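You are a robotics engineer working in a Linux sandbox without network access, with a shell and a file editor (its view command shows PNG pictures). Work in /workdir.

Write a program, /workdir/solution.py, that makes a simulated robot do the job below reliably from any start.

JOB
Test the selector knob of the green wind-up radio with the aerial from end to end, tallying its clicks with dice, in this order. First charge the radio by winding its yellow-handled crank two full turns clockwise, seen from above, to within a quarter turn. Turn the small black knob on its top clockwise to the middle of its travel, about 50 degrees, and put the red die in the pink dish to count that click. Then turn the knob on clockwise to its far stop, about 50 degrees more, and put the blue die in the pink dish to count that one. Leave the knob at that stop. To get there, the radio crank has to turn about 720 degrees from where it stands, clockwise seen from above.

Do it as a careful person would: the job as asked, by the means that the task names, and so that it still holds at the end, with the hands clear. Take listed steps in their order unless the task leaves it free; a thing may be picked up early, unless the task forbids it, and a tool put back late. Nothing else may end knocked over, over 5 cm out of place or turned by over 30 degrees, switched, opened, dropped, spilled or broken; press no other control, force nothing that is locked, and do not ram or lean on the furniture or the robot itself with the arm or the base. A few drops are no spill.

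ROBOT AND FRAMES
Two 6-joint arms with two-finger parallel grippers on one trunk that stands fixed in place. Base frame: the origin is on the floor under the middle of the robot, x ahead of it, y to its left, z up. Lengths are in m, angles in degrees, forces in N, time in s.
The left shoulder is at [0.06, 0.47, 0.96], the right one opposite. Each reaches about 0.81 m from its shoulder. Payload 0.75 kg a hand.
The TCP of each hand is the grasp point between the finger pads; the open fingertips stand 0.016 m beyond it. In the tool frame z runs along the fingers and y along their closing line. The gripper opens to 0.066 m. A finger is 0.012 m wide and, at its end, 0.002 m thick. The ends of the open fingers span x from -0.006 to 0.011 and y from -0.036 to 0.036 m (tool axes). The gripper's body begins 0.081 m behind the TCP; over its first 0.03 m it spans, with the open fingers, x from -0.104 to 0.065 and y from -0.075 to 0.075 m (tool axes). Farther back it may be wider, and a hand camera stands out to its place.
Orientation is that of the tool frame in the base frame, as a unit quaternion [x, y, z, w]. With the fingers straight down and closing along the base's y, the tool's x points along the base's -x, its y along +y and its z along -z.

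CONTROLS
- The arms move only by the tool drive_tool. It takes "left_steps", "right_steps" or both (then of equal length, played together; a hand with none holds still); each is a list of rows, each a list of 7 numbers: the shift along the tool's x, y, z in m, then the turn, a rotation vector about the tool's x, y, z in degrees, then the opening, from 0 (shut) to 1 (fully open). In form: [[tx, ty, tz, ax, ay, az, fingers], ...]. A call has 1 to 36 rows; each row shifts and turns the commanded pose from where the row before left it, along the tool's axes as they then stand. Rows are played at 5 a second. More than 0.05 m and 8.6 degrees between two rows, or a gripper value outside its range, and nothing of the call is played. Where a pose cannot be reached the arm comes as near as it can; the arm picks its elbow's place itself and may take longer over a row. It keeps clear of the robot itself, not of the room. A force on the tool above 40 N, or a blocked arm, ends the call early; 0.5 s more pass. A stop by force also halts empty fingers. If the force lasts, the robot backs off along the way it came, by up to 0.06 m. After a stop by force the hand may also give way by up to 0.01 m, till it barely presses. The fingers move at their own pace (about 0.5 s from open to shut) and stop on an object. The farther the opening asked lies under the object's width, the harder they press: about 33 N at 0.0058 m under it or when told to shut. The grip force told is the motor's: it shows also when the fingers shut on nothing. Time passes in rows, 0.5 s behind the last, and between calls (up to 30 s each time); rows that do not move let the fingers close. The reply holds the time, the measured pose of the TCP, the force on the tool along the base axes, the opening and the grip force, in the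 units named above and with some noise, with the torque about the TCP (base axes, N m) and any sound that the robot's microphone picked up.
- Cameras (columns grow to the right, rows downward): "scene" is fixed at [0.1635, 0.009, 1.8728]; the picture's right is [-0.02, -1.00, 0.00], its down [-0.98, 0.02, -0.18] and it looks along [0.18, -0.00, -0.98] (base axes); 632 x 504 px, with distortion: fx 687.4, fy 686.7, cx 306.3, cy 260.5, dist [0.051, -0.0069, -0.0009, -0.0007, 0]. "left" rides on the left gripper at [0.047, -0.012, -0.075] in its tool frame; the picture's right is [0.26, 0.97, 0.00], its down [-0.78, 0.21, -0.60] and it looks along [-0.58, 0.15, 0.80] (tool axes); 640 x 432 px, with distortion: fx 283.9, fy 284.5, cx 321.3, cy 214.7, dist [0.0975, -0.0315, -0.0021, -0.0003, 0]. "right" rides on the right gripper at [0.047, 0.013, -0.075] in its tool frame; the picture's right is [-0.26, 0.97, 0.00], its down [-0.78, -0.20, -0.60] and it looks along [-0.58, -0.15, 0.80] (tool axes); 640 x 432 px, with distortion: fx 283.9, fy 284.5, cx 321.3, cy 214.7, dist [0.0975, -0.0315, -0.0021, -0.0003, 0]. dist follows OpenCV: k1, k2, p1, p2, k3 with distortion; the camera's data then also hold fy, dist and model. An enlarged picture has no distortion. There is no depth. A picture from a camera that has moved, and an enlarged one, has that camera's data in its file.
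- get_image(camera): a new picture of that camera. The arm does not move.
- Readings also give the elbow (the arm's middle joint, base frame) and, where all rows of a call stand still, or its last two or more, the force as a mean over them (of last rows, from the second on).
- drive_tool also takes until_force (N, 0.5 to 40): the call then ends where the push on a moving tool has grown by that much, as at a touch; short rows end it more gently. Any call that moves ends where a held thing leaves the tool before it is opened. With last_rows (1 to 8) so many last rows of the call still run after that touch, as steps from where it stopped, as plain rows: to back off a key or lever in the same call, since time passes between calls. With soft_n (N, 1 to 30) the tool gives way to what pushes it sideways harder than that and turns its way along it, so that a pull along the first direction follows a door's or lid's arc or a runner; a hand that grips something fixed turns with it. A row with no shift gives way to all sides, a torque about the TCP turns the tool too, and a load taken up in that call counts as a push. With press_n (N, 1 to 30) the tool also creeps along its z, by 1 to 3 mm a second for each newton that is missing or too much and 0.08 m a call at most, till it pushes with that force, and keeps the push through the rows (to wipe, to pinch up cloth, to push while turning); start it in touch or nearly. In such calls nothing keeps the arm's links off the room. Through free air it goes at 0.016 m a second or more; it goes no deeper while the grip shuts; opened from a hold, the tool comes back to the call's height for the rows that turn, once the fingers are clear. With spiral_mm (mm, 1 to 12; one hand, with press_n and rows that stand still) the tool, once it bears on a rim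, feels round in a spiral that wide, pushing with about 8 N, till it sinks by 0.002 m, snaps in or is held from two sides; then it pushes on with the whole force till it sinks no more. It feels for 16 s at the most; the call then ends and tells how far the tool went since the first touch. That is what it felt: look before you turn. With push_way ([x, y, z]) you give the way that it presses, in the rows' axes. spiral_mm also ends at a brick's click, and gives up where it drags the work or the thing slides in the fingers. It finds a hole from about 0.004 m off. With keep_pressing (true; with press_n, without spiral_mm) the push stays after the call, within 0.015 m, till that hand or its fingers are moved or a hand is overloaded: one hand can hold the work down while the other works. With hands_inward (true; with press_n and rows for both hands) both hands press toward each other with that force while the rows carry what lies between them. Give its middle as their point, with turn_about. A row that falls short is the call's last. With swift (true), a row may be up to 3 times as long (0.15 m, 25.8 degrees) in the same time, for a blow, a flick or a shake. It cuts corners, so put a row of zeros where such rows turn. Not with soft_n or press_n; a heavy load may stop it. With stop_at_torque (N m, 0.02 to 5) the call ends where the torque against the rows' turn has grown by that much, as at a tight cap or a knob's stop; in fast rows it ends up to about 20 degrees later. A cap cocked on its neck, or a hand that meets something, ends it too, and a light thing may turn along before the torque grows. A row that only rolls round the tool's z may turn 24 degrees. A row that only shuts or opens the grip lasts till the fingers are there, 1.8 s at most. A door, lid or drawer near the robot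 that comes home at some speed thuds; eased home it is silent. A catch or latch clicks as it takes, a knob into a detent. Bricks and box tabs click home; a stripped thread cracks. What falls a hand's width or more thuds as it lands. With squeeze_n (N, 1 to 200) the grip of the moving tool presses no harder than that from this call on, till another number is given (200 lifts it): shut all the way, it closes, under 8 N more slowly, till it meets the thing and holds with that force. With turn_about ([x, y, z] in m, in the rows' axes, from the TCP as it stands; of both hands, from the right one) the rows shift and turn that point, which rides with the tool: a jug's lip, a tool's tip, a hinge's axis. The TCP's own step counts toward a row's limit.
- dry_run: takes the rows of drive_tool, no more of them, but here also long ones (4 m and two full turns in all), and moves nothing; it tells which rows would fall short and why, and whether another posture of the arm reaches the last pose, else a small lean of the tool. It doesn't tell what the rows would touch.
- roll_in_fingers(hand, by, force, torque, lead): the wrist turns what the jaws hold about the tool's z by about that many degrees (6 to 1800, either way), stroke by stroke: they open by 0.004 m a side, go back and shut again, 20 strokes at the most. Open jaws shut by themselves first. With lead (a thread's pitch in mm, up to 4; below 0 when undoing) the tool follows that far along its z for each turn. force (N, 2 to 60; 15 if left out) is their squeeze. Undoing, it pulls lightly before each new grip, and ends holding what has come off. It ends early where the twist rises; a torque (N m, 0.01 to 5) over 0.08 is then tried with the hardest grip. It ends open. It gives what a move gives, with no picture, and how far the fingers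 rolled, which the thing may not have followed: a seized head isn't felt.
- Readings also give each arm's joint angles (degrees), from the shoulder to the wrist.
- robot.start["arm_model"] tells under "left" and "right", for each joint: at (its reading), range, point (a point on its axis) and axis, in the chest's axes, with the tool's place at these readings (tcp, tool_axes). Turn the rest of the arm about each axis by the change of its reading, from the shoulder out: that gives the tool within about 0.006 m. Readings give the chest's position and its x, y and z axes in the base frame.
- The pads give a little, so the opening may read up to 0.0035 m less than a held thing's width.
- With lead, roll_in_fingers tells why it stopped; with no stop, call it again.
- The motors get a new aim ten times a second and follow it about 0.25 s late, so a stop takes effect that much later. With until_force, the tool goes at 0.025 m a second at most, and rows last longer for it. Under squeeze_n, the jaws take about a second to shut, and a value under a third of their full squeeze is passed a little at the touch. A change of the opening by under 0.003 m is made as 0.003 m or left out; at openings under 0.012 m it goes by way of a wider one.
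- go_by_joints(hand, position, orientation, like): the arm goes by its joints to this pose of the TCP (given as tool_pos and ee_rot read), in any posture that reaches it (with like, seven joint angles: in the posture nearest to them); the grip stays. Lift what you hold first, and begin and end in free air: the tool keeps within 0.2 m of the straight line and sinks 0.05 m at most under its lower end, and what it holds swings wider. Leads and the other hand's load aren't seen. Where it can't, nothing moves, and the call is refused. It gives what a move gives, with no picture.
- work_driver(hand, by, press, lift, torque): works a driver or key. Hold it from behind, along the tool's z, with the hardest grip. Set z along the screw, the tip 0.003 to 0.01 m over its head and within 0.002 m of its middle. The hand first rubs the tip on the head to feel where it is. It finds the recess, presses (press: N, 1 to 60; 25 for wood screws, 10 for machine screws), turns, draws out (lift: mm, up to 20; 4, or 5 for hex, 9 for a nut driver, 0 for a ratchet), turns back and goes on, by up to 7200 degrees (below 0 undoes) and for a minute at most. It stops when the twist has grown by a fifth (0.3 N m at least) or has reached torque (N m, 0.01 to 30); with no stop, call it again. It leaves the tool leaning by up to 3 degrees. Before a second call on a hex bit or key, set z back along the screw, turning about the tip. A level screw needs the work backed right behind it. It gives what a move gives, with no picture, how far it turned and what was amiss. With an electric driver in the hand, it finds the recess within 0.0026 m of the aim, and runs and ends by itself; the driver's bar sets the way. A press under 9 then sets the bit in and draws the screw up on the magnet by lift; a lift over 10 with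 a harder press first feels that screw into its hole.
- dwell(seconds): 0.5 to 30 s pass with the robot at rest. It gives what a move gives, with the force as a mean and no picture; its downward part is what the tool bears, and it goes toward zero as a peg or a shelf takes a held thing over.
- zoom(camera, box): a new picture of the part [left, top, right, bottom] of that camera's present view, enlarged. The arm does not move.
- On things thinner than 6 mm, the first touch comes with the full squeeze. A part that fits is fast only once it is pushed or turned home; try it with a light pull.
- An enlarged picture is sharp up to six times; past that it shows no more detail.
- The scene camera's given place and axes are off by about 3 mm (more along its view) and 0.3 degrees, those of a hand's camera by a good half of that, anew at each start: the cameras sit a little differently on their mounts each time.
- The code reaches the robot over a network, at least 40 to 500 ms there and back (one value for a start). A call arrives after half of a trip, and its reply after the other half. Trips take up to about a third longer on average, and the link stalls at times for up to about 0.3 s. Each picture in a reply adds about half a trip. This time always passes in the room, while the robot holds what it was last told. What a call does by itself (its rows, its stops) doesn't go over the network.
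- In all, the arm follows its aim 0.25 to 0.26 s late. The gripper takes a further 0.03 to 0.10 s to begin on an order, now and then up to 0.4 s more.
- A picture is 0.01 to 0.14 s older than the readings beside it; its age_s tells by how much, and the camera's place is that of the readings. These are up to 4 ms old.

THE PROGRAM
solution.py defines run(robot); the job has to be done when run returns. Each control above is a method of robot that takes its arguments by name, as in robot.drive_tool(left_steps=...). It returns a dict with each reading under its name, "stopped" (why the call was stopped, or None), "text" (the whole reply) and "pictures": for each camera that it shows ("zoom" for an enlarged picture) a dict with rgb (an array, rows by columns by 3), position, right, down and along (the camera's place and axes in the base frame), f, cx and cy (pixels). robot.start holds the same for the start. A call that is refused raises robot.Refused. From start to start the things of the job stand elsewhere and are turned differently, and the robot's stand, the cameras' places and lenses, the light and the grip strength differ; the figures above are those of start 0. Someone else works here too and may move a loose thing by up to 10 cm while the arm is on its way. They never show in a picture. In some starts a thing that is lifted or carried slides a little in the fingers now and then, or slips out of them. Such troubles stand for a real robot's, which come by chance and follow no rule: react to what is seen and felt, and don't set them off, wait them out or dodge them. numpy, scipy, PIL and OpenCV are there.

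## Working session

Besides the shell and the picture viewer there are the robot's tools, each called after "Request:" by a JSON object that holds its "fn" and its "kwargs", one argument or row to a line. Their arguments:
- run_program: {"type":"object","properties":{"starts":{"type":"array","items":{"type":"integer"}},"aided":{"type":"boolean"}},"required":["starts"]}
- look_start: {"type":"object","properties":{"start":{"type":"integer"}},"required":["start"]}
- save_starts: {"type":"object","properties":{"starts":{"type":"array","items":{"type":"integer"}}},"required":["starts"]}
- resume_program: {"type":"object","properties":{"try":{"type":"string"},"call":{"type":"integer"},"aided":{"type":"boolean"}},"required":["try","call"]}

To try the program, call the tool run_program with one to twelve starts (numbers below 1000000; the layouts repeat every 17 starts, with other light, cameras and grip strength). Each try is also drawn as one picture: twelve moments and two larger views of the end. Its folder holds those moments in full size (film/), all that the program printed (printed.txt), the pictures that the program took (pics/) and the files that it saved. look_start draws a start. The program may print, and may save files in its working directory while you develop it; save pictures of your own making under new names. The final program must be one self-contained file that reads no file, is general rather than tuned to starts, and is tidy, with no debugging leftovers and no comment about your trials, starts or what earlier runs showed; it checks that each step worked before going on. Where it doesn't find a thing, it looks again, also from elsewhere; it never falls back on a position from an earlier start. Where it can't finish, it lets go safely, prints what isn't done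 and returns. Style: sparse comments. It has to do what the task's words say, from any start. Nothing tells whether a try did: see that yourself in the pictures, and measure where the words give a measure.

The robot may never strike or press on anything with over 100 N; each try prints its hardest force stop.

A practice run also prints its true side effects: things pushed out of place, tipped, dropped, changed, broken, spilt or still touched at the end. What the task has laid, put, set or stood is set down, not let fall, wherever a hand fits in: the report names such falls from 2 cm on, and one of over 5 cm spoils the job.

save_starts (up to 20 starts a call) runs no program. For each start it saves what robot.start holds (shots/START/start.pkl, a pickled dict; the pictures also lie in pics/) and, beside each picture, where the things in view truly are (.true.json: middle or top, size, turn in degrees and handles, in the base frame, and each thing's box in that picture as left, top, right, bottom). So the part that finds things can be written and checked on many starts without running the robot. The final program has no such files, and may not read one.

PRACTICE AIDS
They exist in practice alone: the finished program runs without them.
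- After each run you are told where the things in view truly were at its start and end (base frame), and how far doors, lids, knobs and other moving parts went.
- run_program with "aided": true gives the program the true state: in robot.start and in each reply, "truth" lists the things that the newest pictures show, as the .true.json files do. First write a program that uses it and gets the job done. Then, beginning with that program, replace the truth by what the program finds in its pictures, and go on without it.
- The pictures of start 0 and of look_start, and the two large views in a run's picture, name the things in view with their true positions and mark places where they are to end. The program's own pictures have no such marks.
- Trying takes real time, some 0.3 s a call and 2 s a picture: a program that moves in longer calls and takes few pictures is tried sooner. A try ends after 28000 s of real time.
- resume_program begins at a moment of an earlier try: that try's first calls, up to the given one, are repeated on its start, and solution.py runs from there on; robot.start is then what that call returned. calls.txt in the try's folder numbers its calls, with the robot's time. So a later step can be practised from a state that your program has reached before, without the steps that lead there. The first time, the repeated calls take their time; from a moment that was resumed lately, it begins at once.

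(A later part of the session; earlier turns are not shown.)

Request:
{"fn": "run_program", "kwargs": {
  "starts": [1012,1013,1014,1015,1016,1017,1018,1019]
}}

```text
start 1012: the program ran to its end; ended at 517 s after 242 calls; force stops 0; side effects: none; picture: runs/026_start1012/film.png
truly, at the start (base frame, m): radio crank middle [0.5, -0.205, 0.843], turned to 0.0 degrees (shut 0.0, open 360.0); wind-up radio mode dial middle [0.488, -0.098, 0.829], turned to 0.0 degrees (shut 0.0, open 100.0); number die middle [0.41, 0.139, 0.759], turned -46.0 degrees; sweet dish middle [0.399, 0.031, 0.765], turned -162.0 degrees; number die middle [0.396, -0.129, 0.759], turned -2.0 degrees; tag printer print button middle [0.524, 0.202, 0.788], slid to -0.0 (shut 0.0, open 0.003); tag printer u button middle [0.552, 0.188, 0.788], slid to -0.0 (shut 0.0, open 0.003); plastic drawer tag middle [0.47, 0.24, 0.753], turned -90.0 degrees; wind-up radio middle [0.5, -0.15, 0.85], turned -90.0 degrees; tag printer t button middle [0.552, 0.217, 0.788], slid to -0.0 (shut 0.0, open 0.003); tag printer k button middle [0.578, 0.188, 0.788], slid to -0.0 (shut 0.0, open 0.003); badge blank middle [0.485, -0.37, 0.753], turned 22.0 degrees; tag printer s button middle [0.552, 0.246, 0.788], slid to -0.0 (shut 0.0, open 0.003); counting coin bank zero button middle [0.645, 0.033, 0.851], slid to -0.0 (shut 0.0, open 0.003); tag printer g button middle [0.578, 0.217, 0.788], slid to -0.0 (shut 0.0, open 0.003); tag printer r button middle [0.552, 0.275, 0.788], slid to -0.0 (shut 0.0, open 0.003)
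truly, at the end (base frame, m): radio crank middle [0.488, -0.207, 0.843], turned to 722.9 degrees (shut 0.0, open 360.0); wind-up radio mode dial middle [0.484, -0.1, 0.829], turned to 100.0 degrees (shut 0.0, open 100.0); number die middle [0.411, 0.018, 0.763], turned -53.0 degrees; sweet dish middle [0.399, 0.031, 0.765], turned -162.0 degrees; number die middle [0.398, 0.054, 0.763], turned 96.0 degrees; badge blank middle [0.485, -0.49, 0.753], turned -19.0 degrees; badge press lever middle [0.693, -0.46, 1.045], turned to -0.0 degrees (shut 0.0, open 60.0); badge blank middle [0.485, -0.43, 0.753], turned -34.0 degrees
truly, parts that move: radio crank turns from 0 (shut) to 360 (open) degrees: 0 at the start, -1.2 to 722.9 on the way, 722.9 at the end; wind-up radio mode dial turns from 0 (shut) to 100 (open) degrees: 0 at the start, 0 to 100 on the way, 100 at the end; tag printer print button slides from 0 (shut) to 3 (open) mm: -0 at the start, -0 to -0 on the way, -0 at the end; tag printer u button slides from 0 (shut) to 3 (open) mm: -0 at the start, -0 to -0 on the way, -0 at the end; tag printer t button slides from 0 (shut) to 3 (open) mm: -0 at the start, -0 to -0 on the way, -0 at the end; tag printer k button slides from 0 (shut) to 3 (open) mm: -0 at the start, -0 to -0 on the way, -0 at the end; tag printer s button slides from 0 (shut) to 3 (open) mm: -0 at the start, -0 to -0 on the way, -0 at the end; counting coin bank zero button slides from 0 (shut) to 3 (open) mm: -0 at the start, -0 to -0 on the way, -0 at the end
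Done.

start 1013: the program ran to its end; ended at 442 s after 233 calls; force stops 0; side effects: none; picture: runs/026_start1013/film.png
truly, at the start (base frame, m): radio crank middle [0.5, -0.155, 0.843], turned to 0.0 degrees (shut 0.0, open 360.0); wind-up radio mode dial middle [0.488, -0.048, 0.829], turned to 0.0 degrees (shut 0.0, open 100.0); number die middle [0.405, 0.255, 0.759], turned -13.0 degrees; sweet dish middle [0.462, 0.082, 0.765], turned -174.0 degrees; number die middle [0.349, -0.023, 0.759], turned 110.0 degrees; tag printer print button middle [0.524, 0.252, 0.788], slid to -0.0 (shut 0.0, open 0.003); wind-up radio middle [0.5, -0.1, 0.85], turned -90.0 degrees; plastic drawer tag middle [0.47, 0.29, 0.753], turned -90.0 degrees; badge blank middle [0.485, -0.44, 0.753], turned -19.0 degrees; tag printer u button middle [0.552, 0.238, 0.788], slid to -0.0 (shut 0.0, open 0.003); tag printer t button middle [0.552, 0.267, 0.788], slid to -0.0 (shut 0.0, open 0.003); counting coin bank zero button middle [0.645, 0.083, 0.851], slid to -0.0 (shut 0.0, open 0.003); tag printer k button middle [0.578, 0.238, 0.788], slid to -0.0 (shut 0.0, open 0.003); tag printer s button middle [0.552, 0.296, 0.788], slid to -0.0 (shut 0.0, open 0.003)
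truly, at the end (base frame, m): radio crank middle [0.486, -0.162, 0.843], turned to 716.8 degrees (shut 0.0, open 360.0); wind-up radio mode dial middle [0.483, -0.055, 0.829], turned to 100.0 degrees (shut 0.0, open 100.0); number die middle [0.466, 0.066, 0.763], turned -62.0 degrees; sweet dish middle [0.462, 0.082, 0.765], turned -174.0 degrees; number die middle [0.451, 0.096, 0.763], turned 98.0 degrees; pencil cup middle [0.565, 0.7, 0.79], turned 0.0 degrees; battery tester test button middle [0.527, 0.56, 0.778], slid to -0.0 (shut 0.0, open 0.003); battery tester middle [0.565, 0.56, 0.767], turned -90.0 degrees; block battery middle [0.485, 0.465, 0.758], turned -90.0 degrees; badge blank middle [0.485, -0.44, 0.753], turned -19.0 degrees
truly, parts that move: radio crank turns from 0 (shut) to 360 (open) degrees: 0 at the start, -0.1 to 716.8 on the way, 716.8 at the end; wind-up radio mode dial turns from 0 (shut) to 100 (open) degrees: 0 at the start, 0 to 100 on the way, 100 at the end; tag printer print button slides from 0 (shut) to 3 (open) mm: -0 at the start, -0 to -0 on the way, -0 at the end; tag printer u button slides from 0 (shut) to 3 (open) mm: -0 at the start, -0 to -0 on the way, -0 at the end; tag printer t button slides from 0 (shut) to 3 (open) mm: -0 at the start, -0 to -0 on the way, -0 at the end; counting coin bank zero button slides from 0 (shut) to 3 (open) mm: -0 at the start, -0 to -0 on the way, -0 at the end; tag printer k button slides from 0 (shut) to 3 (open) mm: -0 at the start, -0 to -0 on the way, -0 at the end; tag printer s button slides from 0 (shut) to 3 (open) mm: -0 at the start, -0 to -0 on the way, -0 at the end
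Done.

start 1014: the program ran to its end; ended at 465 s after 245 calls; force stops 0; side effects: none; picture: runs/026_start1014/film.png
truly, at the start (base frame, m): radio crank middle [0.5, -0.205, 0.843], turned to 0.0 degrees (shut 0.0, open 360.0); wind-up radio mode dial middle [0.488, -0.098, 0.829], turned to 0.0 degrees (shut 0.0, open 100.0); number die middle [0.299, 0.178, 0.759], turned 166.0 degrees; sweet dish middle [0.452, 0.075, 0.765], turned -20.0 degrees; number die middle [0.245, -0.008, 0.759], turned 24.0 degrees; wind-up radio middle [0.5, -0.15, 0.85], turned -90.0 degrees; tag printer print button middle [0.524, 0.202, 0.788], slid to -0.0 (shut 0.0, open 0.003); plastic drawer tag middle [0.47, 0.24, 0.753], turned -90.0 degrees; tag printer u button middle [0.552, 0.188, 0.788], slid to -0.0 (shut 0.0, open 0.003); tag printer t button middle [0.552, 0.217, 0.788], slid to -0.0 (shut 0.0, open 0.003); badge blank middle [0.485, -0.37, 0.753], turned 22.0 degrees; tag printer k button middle [0.578, 0.188, 0.788], slid to -0.0 (shut 0.0, open 0.003); tag printer s button middle [0.552, 0.246, 0.788], slid to -0.0 (shut 0.0, open 0.003); tag printer g button middle [0.578, 0.217, 0.788], slid to -0.0 (shut 0.0, open 0.003); tag printer r button middle [0.552, 0.275, 0.788], slid to -0.0 (shut 0.0, open 0.003); tag printer e button middle [0.578, 0.246, 0.788], slid to -0.0 (shut 0.0, open 0.003)
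truly, at the end (base frame, m): radio crank middle [0.48, -0.212, 0.843], turned to 721.7 degrees (shut 0.0, open 360.0); wind-up radio mode dial middle [0.481, -0.105, 0.829], turned to 100.0 degrees (shut 0.0, open 100.0); number die middle [0.467, 0.059, 0.763], turned 156.0 degrees; sweet dish middle [0.452, 0.075, 0.765], turned -20.0 degrees; number die middle [0.438, 0.089, 0.763], turned 66.0 degrees; badge blank middle [0.485, -0.49, 0.753], turned -19.0 degrees; badge press lever middle [0.693, -0.46, 1.045], turned to -0.0 degrees (shut 0.0, open 60.0)
truly, parts that move: radio crank turns from 0 (shut) to 360 (open) degrees: 0 at the start, 0 to 721.7 on the way, 721.7 at the end; wind-up radio mode dial turns from 0 (shut) to 100 (open) degrees: 0 at the start, 0 to 100 on the way, 100 at the end; tag printer print button slides from 0 (shut) to 3 (open) mm: -0 at the start, -0 to -0 on the way, -0 at the end; tag printer u button slides from 0 (shut) to 3 (open) mm: -0 at the start, -0 to -0 on the way, -0 at the end; tag printer t button slides from 0 (shut) to 3 (open) mm: -0 at the start, -0 to -0 on the way, -0 at the end; tag printer k button slides from 0 (shut) to 3 (open) mm: -0 at the start, -0 to -0 on the way, -0 at the end; tag printer s button slides from 0 (shut) to 3 (open) mm: -0 at the start, -0 to -0 on the way, -0 at the end; tag printer g button slides from 0 (shut) to 3 (open) mm: -0 at the start, -0 to -0 on the way, -0 at the end
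Done.

start 1015: the program ran to its end; ended at 458 s after 237 calls; force stops 0; side effects: none; picture: runs/026_start1015/film.png
truly, at the start (base frame, m): radio crank middle [0.5, -0.155, 0.843], turned to 0.0 degrees (shut 0.0, open 360.0); wind-up radio mode dial middle [0.488, -0.048, 0.829], turned to 0.0 degrees (shut 0.0, open 100.0); number die middle [0.359, 0.178, 0.759], turned -130.0 degrees; sweet dish middle [0.451, 0.14, 0.765], turned 82.0 degrees; number die middle [0.407, 0.046, 0.759], turned 179.0 degrees; wind-up radio middle [0.5, -0.1, 0.85], turned -90.0 degrees; badge blank middle [0.485, -0.32, 0.753], turned 22.0 degrees; badge blank middle [0.485, -0.38, 0.753], turned -34.0 degrees; tag printer print button middle [0.524, 0.252, 0.788], slid to -0.0 (shut 0.0, open 0.003); tag printer u button middle [0.552, 0.238, 0.788], slid to -0.0 (shut 0.0, open 0.003); plastic drawer tag middle [0.47, 0.29, 0.753], turned -90.0 degrees; counting coin bank zero button middle [0.645, 0.083, 0.851], slid to -0.0 (shut 0.0, open 0.003); tag printer t button middle [0.552, 0.267, 0.788], slid to -0.0 (shut 0.0, open 0.003); tag printer k button middle [0.578, 0.238, 0.788], slid to -0.0 (shut 0.0, open 0.003); badge blank middle [0.485, -0.44, 0.753], turned -19.0 degrees; card shuffler run button middle [0.717, -0.12, 0.853], slid to -0.0 (shut 0.0, open 0.003)
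truly, at the end (base frame, m): radio crank middle [0.495, -0.158, 0.843], turned to 719.4 degrees (shut 0.0, open 360.0); wind-up radio mode dial middle [0.485, -0.051, 0.829], turned to 100.0 degrees (shut 0.0, open 100.0); number die middle [0.467, 0.128, 0.763], turned -110.0 degrees; sweet dish middle [0.451, 0.14, 0.765], turned 82.0 degrees; number die middle [0.435, 0.152, 0.763], turned -110.0 degrees; block battery middle [0.485, 0.465, 0.758], turned -90.0 degrees; badge blank middle [0.485, -0.44, 0.753], turned -19.0 degrees
truly, parts that move: radio crank turns from 0 (shut) to 360 (open) degrees: 0 at the start, -0.4 to 719.4 on the way, 719.4 at the end; wind-up radio mode dial turns from 0 (shut) to 100 (open) degrees: 0 at the start, 0 to 100 on the way, 100 at the end; tag printer print button slides from 0 (shut) to 3 (open) mm: -0 at the start, -0 to -0 on the way, -0 at the end; tag printer u button slides from 0 (shut) to 3 (open) mm: -0 at the start, -0 to -0 on the way, -0 at the end; counting coin bank zero button slides from 0 (shut) to 3 (open) mm: -0 at the start, -0 to -0 on the way, -0 at the end; tag printer t button slides from 0 (shut) to 3 (open) mm: -0 at the start, -0 to -0 on the way, -0 at the end; tag printer k button slides from 0 (shut) to 3 (open) mm: -0 at the start, -0 to -0 on the way, -0 at the end; card shuffler run button slides from 0 (shut) to 3 (open) mm: -0 at the start, -0 to -0 on the way, -0 at the end
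Done.

start 1016: the program ran to its end; ended at 445 s after 239 calls; force stops 0; side effects: none; picture: runs/026_start1016/film.png
truly, at the start (base frame, m): radio crank middle [0.5, -0.155, 0.843], turned to 0.0 degrees (shut 0.0, open 360.0); wind-up radio mode dial middle [0.488, -0.048, 0.829], turned to 0.0 degrees (shut 0.0, open 100.0); number die middle [0.325, 0.044, 0.759], turned -129.0 degrees; sweet dish middle [0.49, 0.068, 0.765], turned -142.0 degrees; number die middle [0.384, -0.046, 0.759], turned 138.0 degrees; wind-up radio middle [0.5, -0.1, 0.85], turned -90.0 degrees; badge blank middle [0.485, -0.32, 0.753], turned 22.0 degrees; badge blank middle [0.485, -0.38, 0.753], turned -34.0 degrees; tag printer print button middle [0.524, 0.252, 0.788], slid to -0.0 (shut 0.0, open 0.003); badge blank middle [0.485, -0.44, 0.753], turned -19.0 degrees; counting coin bank zero button middle [0.645, 0.083, 0.851], slid to -0.0 (shut 0.0, open 0.003); tag printer u button middle [0.552, 0.238, 0.788], slid to -0.0 (shut 0.0, open 0.003); tag printer t button middle [0.552, 0.267, 0.788], slid to -0.0 (shut 0.0, open 0.003); tag printer k button middle [0.578, 0.238, 0.788], slid to -0.0 (shut 0.0, open 0.003); plastic drawer tag middle [0.47, 0.29, 0.753], turned -90.0 degrees; tag printer g button middle [0.578, 0.267, 0.788], slid to -0.0 (shut 0.0, open 0.003)
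truly, at the end (base frame, m): radio crank middle [0.488, -0.162, 0.843], turned to 718.5 degrees (shut 0.0, open 360.0); wind-up radio mode dial middle [0.483, -0.055, 0.829], turned to 100.0 degrees (shut 0.0, open 100.0); number die middle [0.473, 0.073, 0.763], turned -134.0 degrees; sweet dish middle [0.489, 0.066, 0.765], turned -143.0 degrees; number die middle [0.507, 0.058, 0.763], turned 156.0 degrees; battery tester test button middle [0.527, 0.56, 0.778], slid to -0.0 (shut 0.0, open 0.003); battery tester middle [0.565, 0.56, 0.767], turned -90.0 degrees; block battery middle [0.485, 0.465, 0.758], turned -90.0 degrees; block battery middle [0.535, 0.465, 0.758], turned -90.0 degrees; badge blank middle [0.485, -0.44, 0.753], turned -19.0 degrees
truly, parts that move: radio crank turns from 0 (shut) to 360 (open) degrees: 0 at the start, -1 to 718.5 on the way, 718.5 at the end; wind-up radio mode dial turns from 0 (shut) to 100 (open) degrees: 0 at the start, 0 to 100 on the way, 100 at the end; tag printer print button slides from 0 (shut) to 3 (open) mm: -0 at the start, -0 to -0 on the way, -0 at the end; counting coin bank zero button slides from 0 (shut) to 3 (open) mm: -0 at the start, -0 to -0 on the way, -0 at the end; tag printer u button slides from 0 (shut) to 3 (open) mm: -0 at the start, -0 to -0 on the way, -0 at the end; tag printer t button slides from 0 (shut) to 3 (open) mm: -0 at the start, -0 to -0 on the way, -0 at the end; tag printer k button slides from 0 (shut) to 3 (open) mm: -0 at the start, -0 to -0 on the way, -0 at the end; tag printer g button slides from 0 (shut) to 3 (open) mm: -0 at the start, -0 to -0 on the way, -0 at the end
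Done.

start 1017: the program ran to its end; ended at 441 s after 234 calls; force stops 0; side effects: none; picture: runs/026_start1017/film.png
truly, at the start (base frame, m): radio crank middle [0.5, -0.205, 0.843], turned to 0.0 degrees (shut 0.0, open 360.0); wind-up radio mode dial middle [0.488, -0.098, 0.829], turned to 0.0 degrees (shut 0.0, open 100.0); number die middle [0.434, 0.171, 0.759], turned -119.0 degrees; sweet dish middle [0.524, 0.049, 0.765], turned 146.0 degrees; number die middle [0.414, 0.11, 0.759], turned 37.0 degrees; wind-up radio middle [0.5, -0.15, 0.85], turned -90.0 degrees; badge blank middle [0.485, -0.37, 0.753], turned 22.0 degrees; card shuffler run button middle [0.717, -0.17, 0.853], slid to -0.0 (shut 0.0, open 0.003); counting coin bank zero button middle [0.645, 0.033, 0.851], slid to -0.0 (shut 0.0, open 0.003); badge blank middle [0.485, -0.43, 0.753], turned -34.0 degrees; tag printer print button middle [0.524, 0.202, 0.788], slid to -0.0 (shut 0.0, open 0.003); plastic drawer tag middle [0.47, 0.24, 0.753], turned -90.0 degrees; tag printer u button middle [0.552, 0.188, 0.788], slid to -0.0 (shut 0.0, open 0.003); badge blank middle [0.485, -0.49, 0.753], turned -19.0 degrees; tag printer t button middle [0.552, 0.217, 0.788], slid to -0.0 (shut 0.0, open 0.003); card shuffler battery cover middle [0.777, -0.17, 0.866], turned to -0.0 degrees (shut 0.0, open 110.0)
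truly, at the end (base frame, m): radio crank middle [0.479, -0.213, 0.843], turned to 717.6 degrees (shut 0.0, open 360.0); wind-up radio mode dial middle [0.48, -0.105, 0.829], turned to 100.0 degrees (shut 0.0, open 100.0); number die middle [0.51, 0.049, 0.763], turned -133.0 degrees; sweet dish middle [0.524, 0.049, 0.765], turned 146.0 degrees; number die middle [0.55, 0.041, 0.763], turned 68.0 degrees; battery tester test button middle [0.527, 0.51, 0.778], slid to -0.0 (shut 0.0, open 0.003); battery tester middle [0.565, 0.51, 0.767], turned -90.0 degrees; badge press lever middle [0.693, -0.46, 1.045], turned to -0.0 degrees (shut 0.0, open 60.0)
truly, parts that move: radio crank turns from 0 (shut) to 360 (open) degrees: 0 at the start, -1.1 to 717.6 on the way, 717.6 at the end; wind-up radio mode dial turns from 0 (shut) to 100 (open) degrees: 0 at the start, 0 to 100 on the way, 100 at the end; card shuffler run button slides from 0 (shut) to 3 (open) mm: -0 at the start, -0 to -0 on the way, -0 at the end; counting coin bank zero button slides from 0 (shut) to 3 (open) mm: -0 at the start, -0 to -0 on the way, -0 at the end; tag printer print button slides from 0 (shut) to 3 (open) mm: -0 at the start, -0 to -0 on the way, -0 at the end; tag printer u button slides from 0 (shut) to 3 (open) mm: -0 at the start, -0 to -0 on the way, -0 at the end; tag printer t button slides from 0 (shut) to 3 (open) mm: -0 at the start, -0 to -0 on the way, -0 at the end; card shuffler battery cover turns from 0 (shut) to 110 (open) degrees: -0 at the start, -0 to -0 on the way, -0 at the end
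Done.

start 1018: the program ran to its end; ended at 448 s after 232 calls; force stops 0; side effects: none; picture: runs/026_start1018/film.png
truly, at the start (base frame, m): radio crank middle [0.5, -0.155, 0.843], turned to 0.0 degrees (shut 0.0, open 360.0); wind-up radio mode dial middle [0.488, -0.048, 0.829], turned to 0.0 degrees (shut 0.0, open 100.0); number die middle [0.391, 0.125, 0.759], turned 15.0 degrees; sweet dish middle [0.511, 0.1, 0.765], turned 94.0 degrees; number die middle [0.336, 0.057, 0.759], turned 44.0 degrees; tag printer print button middle [0.524, 0.252, 0.788], slid to -0.0 (shut 0.0, open 0.003); tag printer u button middle [0.552, 0.238, 0.788], slid to -0.0 (shut 0.0, open 0.003); plastic drawer tag middle [0.47, 0.29, 0.753], turned -90.0 degrees; tag printer t button middle [0.552, 0.267, 0.788], slid to -0.0 (shut 0.0, open 0.003); tag printer k button middle [0.578, 0.238, 0.788], slid to -0.0 (shut 0.0, open 0.003); tag printer s button middle [0.552, 0.296, 0.788], slid to -0.0 (shut 0.0, open 0.003); tag printer g button middle [0.578, 0.267, 0.788], slid to -0.0 (shut 0.0, open 0.003); tag printer r button middle [0.552, 0.325, 0.788], slid to -0.0 (shut 0.0, open 0.003); tag printer e button middle [0.578, 0.296, 0.788], slid to -0.0 (shut 0.0, open 0.003); counting coin bank zero button middle [0.645, 0.083, 0.851], slid to -0.0 (shut 0.0, open 0.003); tag printer clear button middle [0.524, 0.368, 0.788], slid to -0.0 (shut 0.0, open 0.003)
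truly, at the end (base frame, m): radio crank middle [0.489, -0.157, 0.843], turned to 723.2 degrees (shut 0.0, open 360.0); wind-up radio mode dial middle [0.485, -0.05, 0.829], turned to 100.0 degrees (shut 0.0, open 100.0); number die middle [0.491, 0.108, 0.763], turned 91.0 degrees; sweet dish middle [0.511, 0.1, 0.765], turned 94.0 degrees; number die middle [0.525, 0.092, 0.763], turned 70.0 degrees; badge blank middle [0.485, -0.44, 0.753], turned -19.0 degrees
truly, parts that move: radio crank turns from 0 (shut) to 360 (open) degrees: 0 at the start, -1.5 to 723.2 on the way, 723.2 at the end; wind-up radio mode dial turns from 0 (shut) to 100 (open) degrees: 0 at the start, 0 to 100 on the way, 100 at the end; tag printer print button slides from 0 (shut) to 3 (open) mm: -0 at the start, -0 to -0 on the way, -0 at the end; tag printer u button slides from 0 (shut) to 3 (open) mm: -0 at the start, -0 to -0 on the way, -0 at the end; tag printer t button slides from 0 (shut) to 3 (open) mm: -0 at the start, -0 to -0 on the way, -0 at the end; tag printer k button slides from 0 (shut) to 3 (open) mm: -0 at the start, -0 to -0 on the way, -0 at the end; tag printer s button slides from 0 (shut) to 3 (open) mm: -0 at the start, -0 to -0 on the way, -0 at the end; tag printer g button slides from 0 (shut) to 3 (open) mm: -0 at the start, -0 to -0 on the way, -0 at the end
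Done.

start 1019: the program ran to its end; ended at 452 s after 236 calls; force stops 0; side effects: none; picture: runs/026_start1019/film.png
truly, at the start (base frame, m): radio crank middle [0.5, -0.155, 0.843], turned to 0.0 degrees (shut 0.0, open 360.0); wind-up radio mode dial middle [0.488, -0.048, 0.829], turned to 0.0 degrees (shut 0.0, open 100.0); number die middle [0.329, 0.069, 0.759], turned 8.0 degrees; sweet dish middle [0.421, 0.151, 0.765], turned -178.0 degrees; number die middle [0.241, 0.036, 0.759], turned -173.0 degrees; tag printer print button middle [0.524, 0.252, 0.788], slid to -0.0 (shut 0.0, open 0.003); wind-up radio middle [0.5, -0.1, 0.85], turned -90.0 degrees; tag printer u button middle [0.552, 0.238, 0.788], slid to -0.0 (shut 0.0, open 0.003); plastic drawer tag middle [0.47, 0.29, 0.753], turned -90.0 degrees; tag printer t button middle [0.552, 0.267, 0.788], slid to -0.0 (shut 0.0, open 0.003); tag printer k button middle [0.578, 0.238, 0.788], slid to -0.0 (shut 0.0, open 0.003); counting coin bank zero button middle [0.645, 0.083, 0.851], slid to -0.0 (shut 0.0, open 0.003); tag printer s button middle [0.552, 0.296, 0.788], slid to -0.0 (shut 0.0, open 0.003); tag printer g button middle [0.578, 0.267, 0.788], slid to -0.0 (shut 0.0, open 0.003); tag printer r button middle [0.552, 0.325, 0.788], slid to -0.0 (shut 0.0, open 0.003); tag printer e button middle [0.578, 0.296, 0.788], slid to -0.0 (shut 0.0, open 0.003)
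truly, at the end (base frame, m): radio crank middle [0.488, -0.159, 0.843], turned to 720.0 degrees (shut 0.0, open 360.0); wind-up radio mode dial middle [0.484, -0.052, 0.829], turned to 100.0 degrees (shut 0.0, open 100.0); number die middle [0.436, 0.143, 0.763], turned 90.0 degrees; sweet dish middle [0.421, 0.151, 0.765], turned -178.0 degrees; number die middle [0.402, 0.159, 0.763], turned -91.0 degrees; block battery middle [0.485, 0.465, 0.758], turned -90.0 degrees; block battery middle [0.535, 0.465, 0.758], turned -90.0 degrees
truly, parts that move: radio crank turns from 0 (shut) to 360 (open) degrees: 0 at the start, 0 to 720 on the way, 720 at the end; wind-up radio mode dial turns from 0 (shut) to 100 (open) degrees: 0 at the start, 0 to 100 on the way, 100 at the end; tag printer print button slides from 0 (shut) to 3 (open) mm: -0 at the start, -0 to -0 on the way, -0 at the end; tag printer u button slides from 0 (shut) to 3 (open) mm: -0 at the start, -0 to -0 on the way, -0 at the end; tag printer t button slides from 0 (shut) to 3 (open) mm: -0 at the start, -0 to -0 on the way, -0 at the end; tag printer k button slides from 0 (shut) to 3 (open) mm: -0 at the start, -0 to -0 on the way, -0 at the end; counting coin bank zero button slides from 0 (shut) to 3 (open) mm: -0 at the start, -0 to -0 on the way, -0 at the end; tag printer s button slides from 0 (shut) to 3 (open) mm: -0 at the start, -0 to -0 on the way, -0 at the end
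Done.
```

View /workdir/runs/026_start1017/film.png

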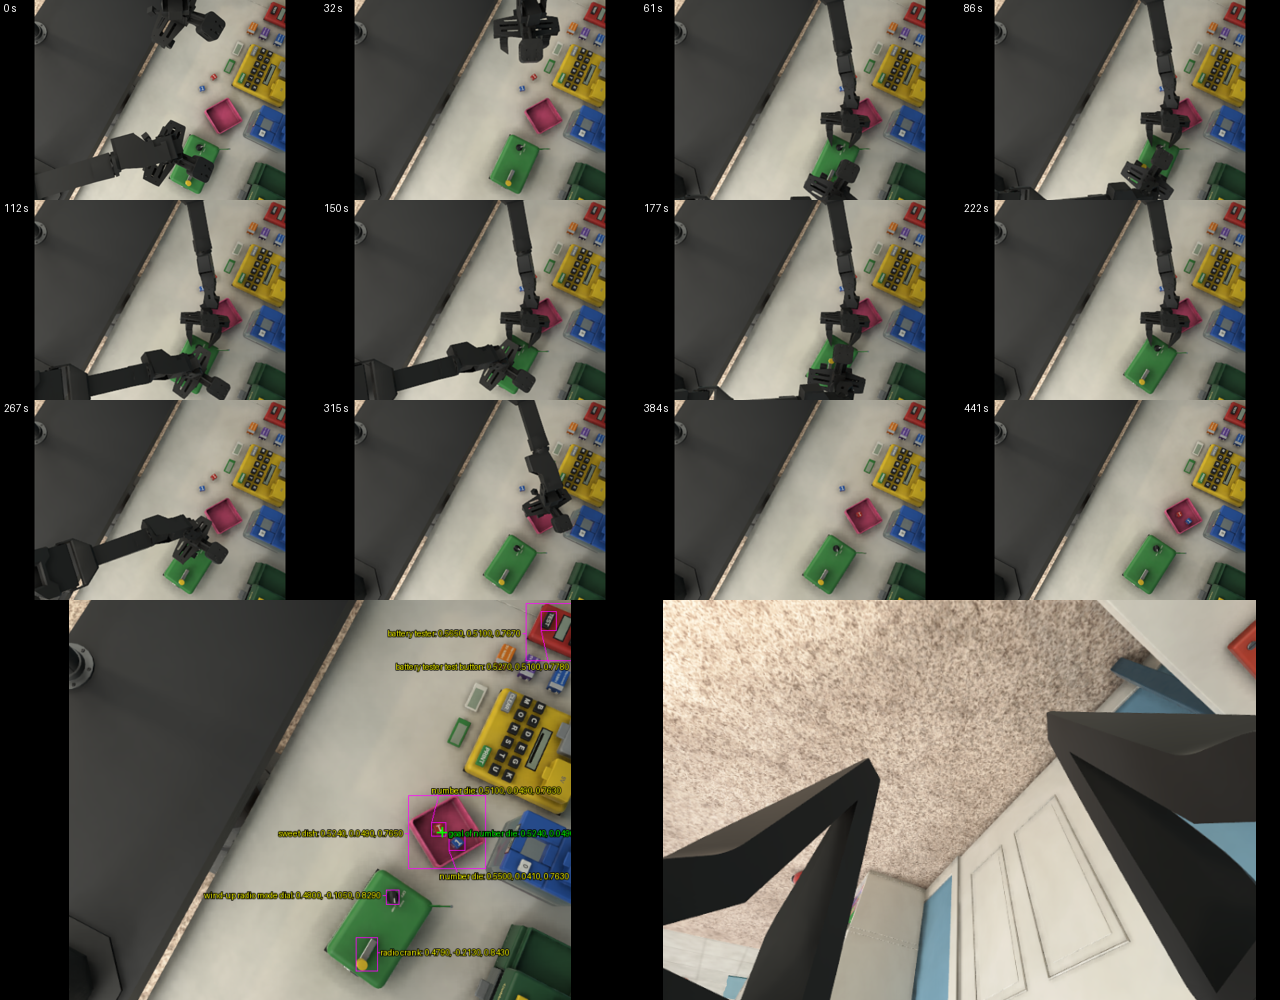

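```bash
cd /workdir && ls runs/026_start1017 && ls runs/026_start1017/pics | wc -l && cut -c1-170 runs/026_start1017/calls.txt | tail -130
```

```text
calls.txt
film
film.png
pics
printed.txt
solution.py
146
105 201.9 s drive_tool
106 206.7 s drive_tool
107 208.2 s drive_tool
108 209.2 s drive_tool
109 210.8 s drive_tool
110 210.9 s get_image
111 212.5 s drive_tool
112 214.4 s drive_tool
113 222.2 s drive_tool
114 223.3 s drive_tool
115 224.7 s drive_tool
116 226.6 s drive_tool
117 234.5 s drive_tool
118 237.9 s drive_tool
119 238.0 s get_image
120 238.8 s zoom
121 239.2 s zoom
122 239.5 s zoom
123 239.8 s zoom
124 247.9 s drive_tool
125 249.6 s drive_tool
126 249.7 s get_image
127 250.0 s zoom
128 253.0 s drive_tool
129 253.1 s get_image
130 254.7 s drive_tool
131 256.3 s drive_tool
132 256.4 s get_image
133 258.8 s drive_tool
134 261.9 s drive_tool
135 264.7 s drive_tool
136 266.1 s drive_tool
137 267.4 s drive_tool
138 269.2 s drive_tool
139 273.4 s drive_tool
140 275.1 s drive_tool
141 275.2 s get_image
142 275.5 s zoom
143 283.6 s drive_tool
144 283.7 s get_image
145 284.5 s zoom
146 284.9 s zoom
147 285.1 s zoom
148 285.5 s zoom
149 294.7 s drive_tool
150 297.1 s drive_tool
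151 297.2 s get_image
152 297.5 s zoom
153 299.2 s drive_tool
154 299.4 s get_image
155 299.6 s zoom
156 301.0 s drive_tool
157 302.7 s drive_tool
158 303.9 s drive_tool
159 306.1 s drive_tool
160 307.8 s drive_tool
161 312.1 s drive_tool
162 312.3 s get_image
163 313.9 s drive_tool
164 315.1 s drive_tool
165 316.3 s drive_tool
166 317.8 s drive_tool
167 319.4 s drive_tool
168 320.8 s drive_tool
169 321.9 s drive_tool
170 324.9 s drive_tool
171 328.0 s drive_tool
172 330.0 s drive_tool
173 330.1 s get_image
174 330.4 s zoom
175 338.6 s drive_tool
176 339.6 s drive_tool
177 339.7 s get_image
178 340.4 s zoom
179 340.8 s zoom
180 341.1 s zoom
181 349.1 s drive_tool
182 350.8 s drive_tool
183 350.9 s get_image
184 351.1 s zoom
185 354.4 s drive_tool
186 354.5 s get_image
187 356.1 s drive_tool
188 357.7 s drive_tool
189 357.9 s get_image
190 360.0 s drive_tool
191 363.0 s drive_tool
192 366.1 s drive_tool
193 367.5 s drive_tool
194 368.7 s drive_tool
195 370.6 s drive_tool
196 373.8 s drive_tool
197 375.5 s drive_tool
198 375.6 s get_image
199 375.9 s zoom
200 383.9 s drive_tool
201 384.0 s get_image
202 384.6 s zoom
203 385.0 s zoom
204 385.2 s zoom
205 394.8 s drive_tool
206 397.5 s drive_tool
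207 397.6 s get_image
208 397.8 s zoom
209 399.7 s drive_tool
210 399.8 s get_image
211 400.0 s zoom
212 401.4 s drive_tool
213 403.0 s drive_tool
214 404.2 s drive_tool
215 405.5 s drive_tool
216 407.9 s drive_tool
217 409.5 s drive_tool
218 412.6 s drive_tool
219 412.7 s get_image
220 414.7 s drive_tool
221 415.9 s drive_tool
222 417.2 s drive_tool
223 418.6 s drive_tool
224 420.2 s drive_tool
225 421.7 s drive_tool
226 422.7 s drive_tool
227 425.8 s drive_tool
228 429.2 s drive_tool
229 431.2 s drive_tool
230 431.4 s get_image
231 431.6 s zoom
232 431.9 s zoom
233 440.0 s drive_tool
234 441.0 s drive_tool
```

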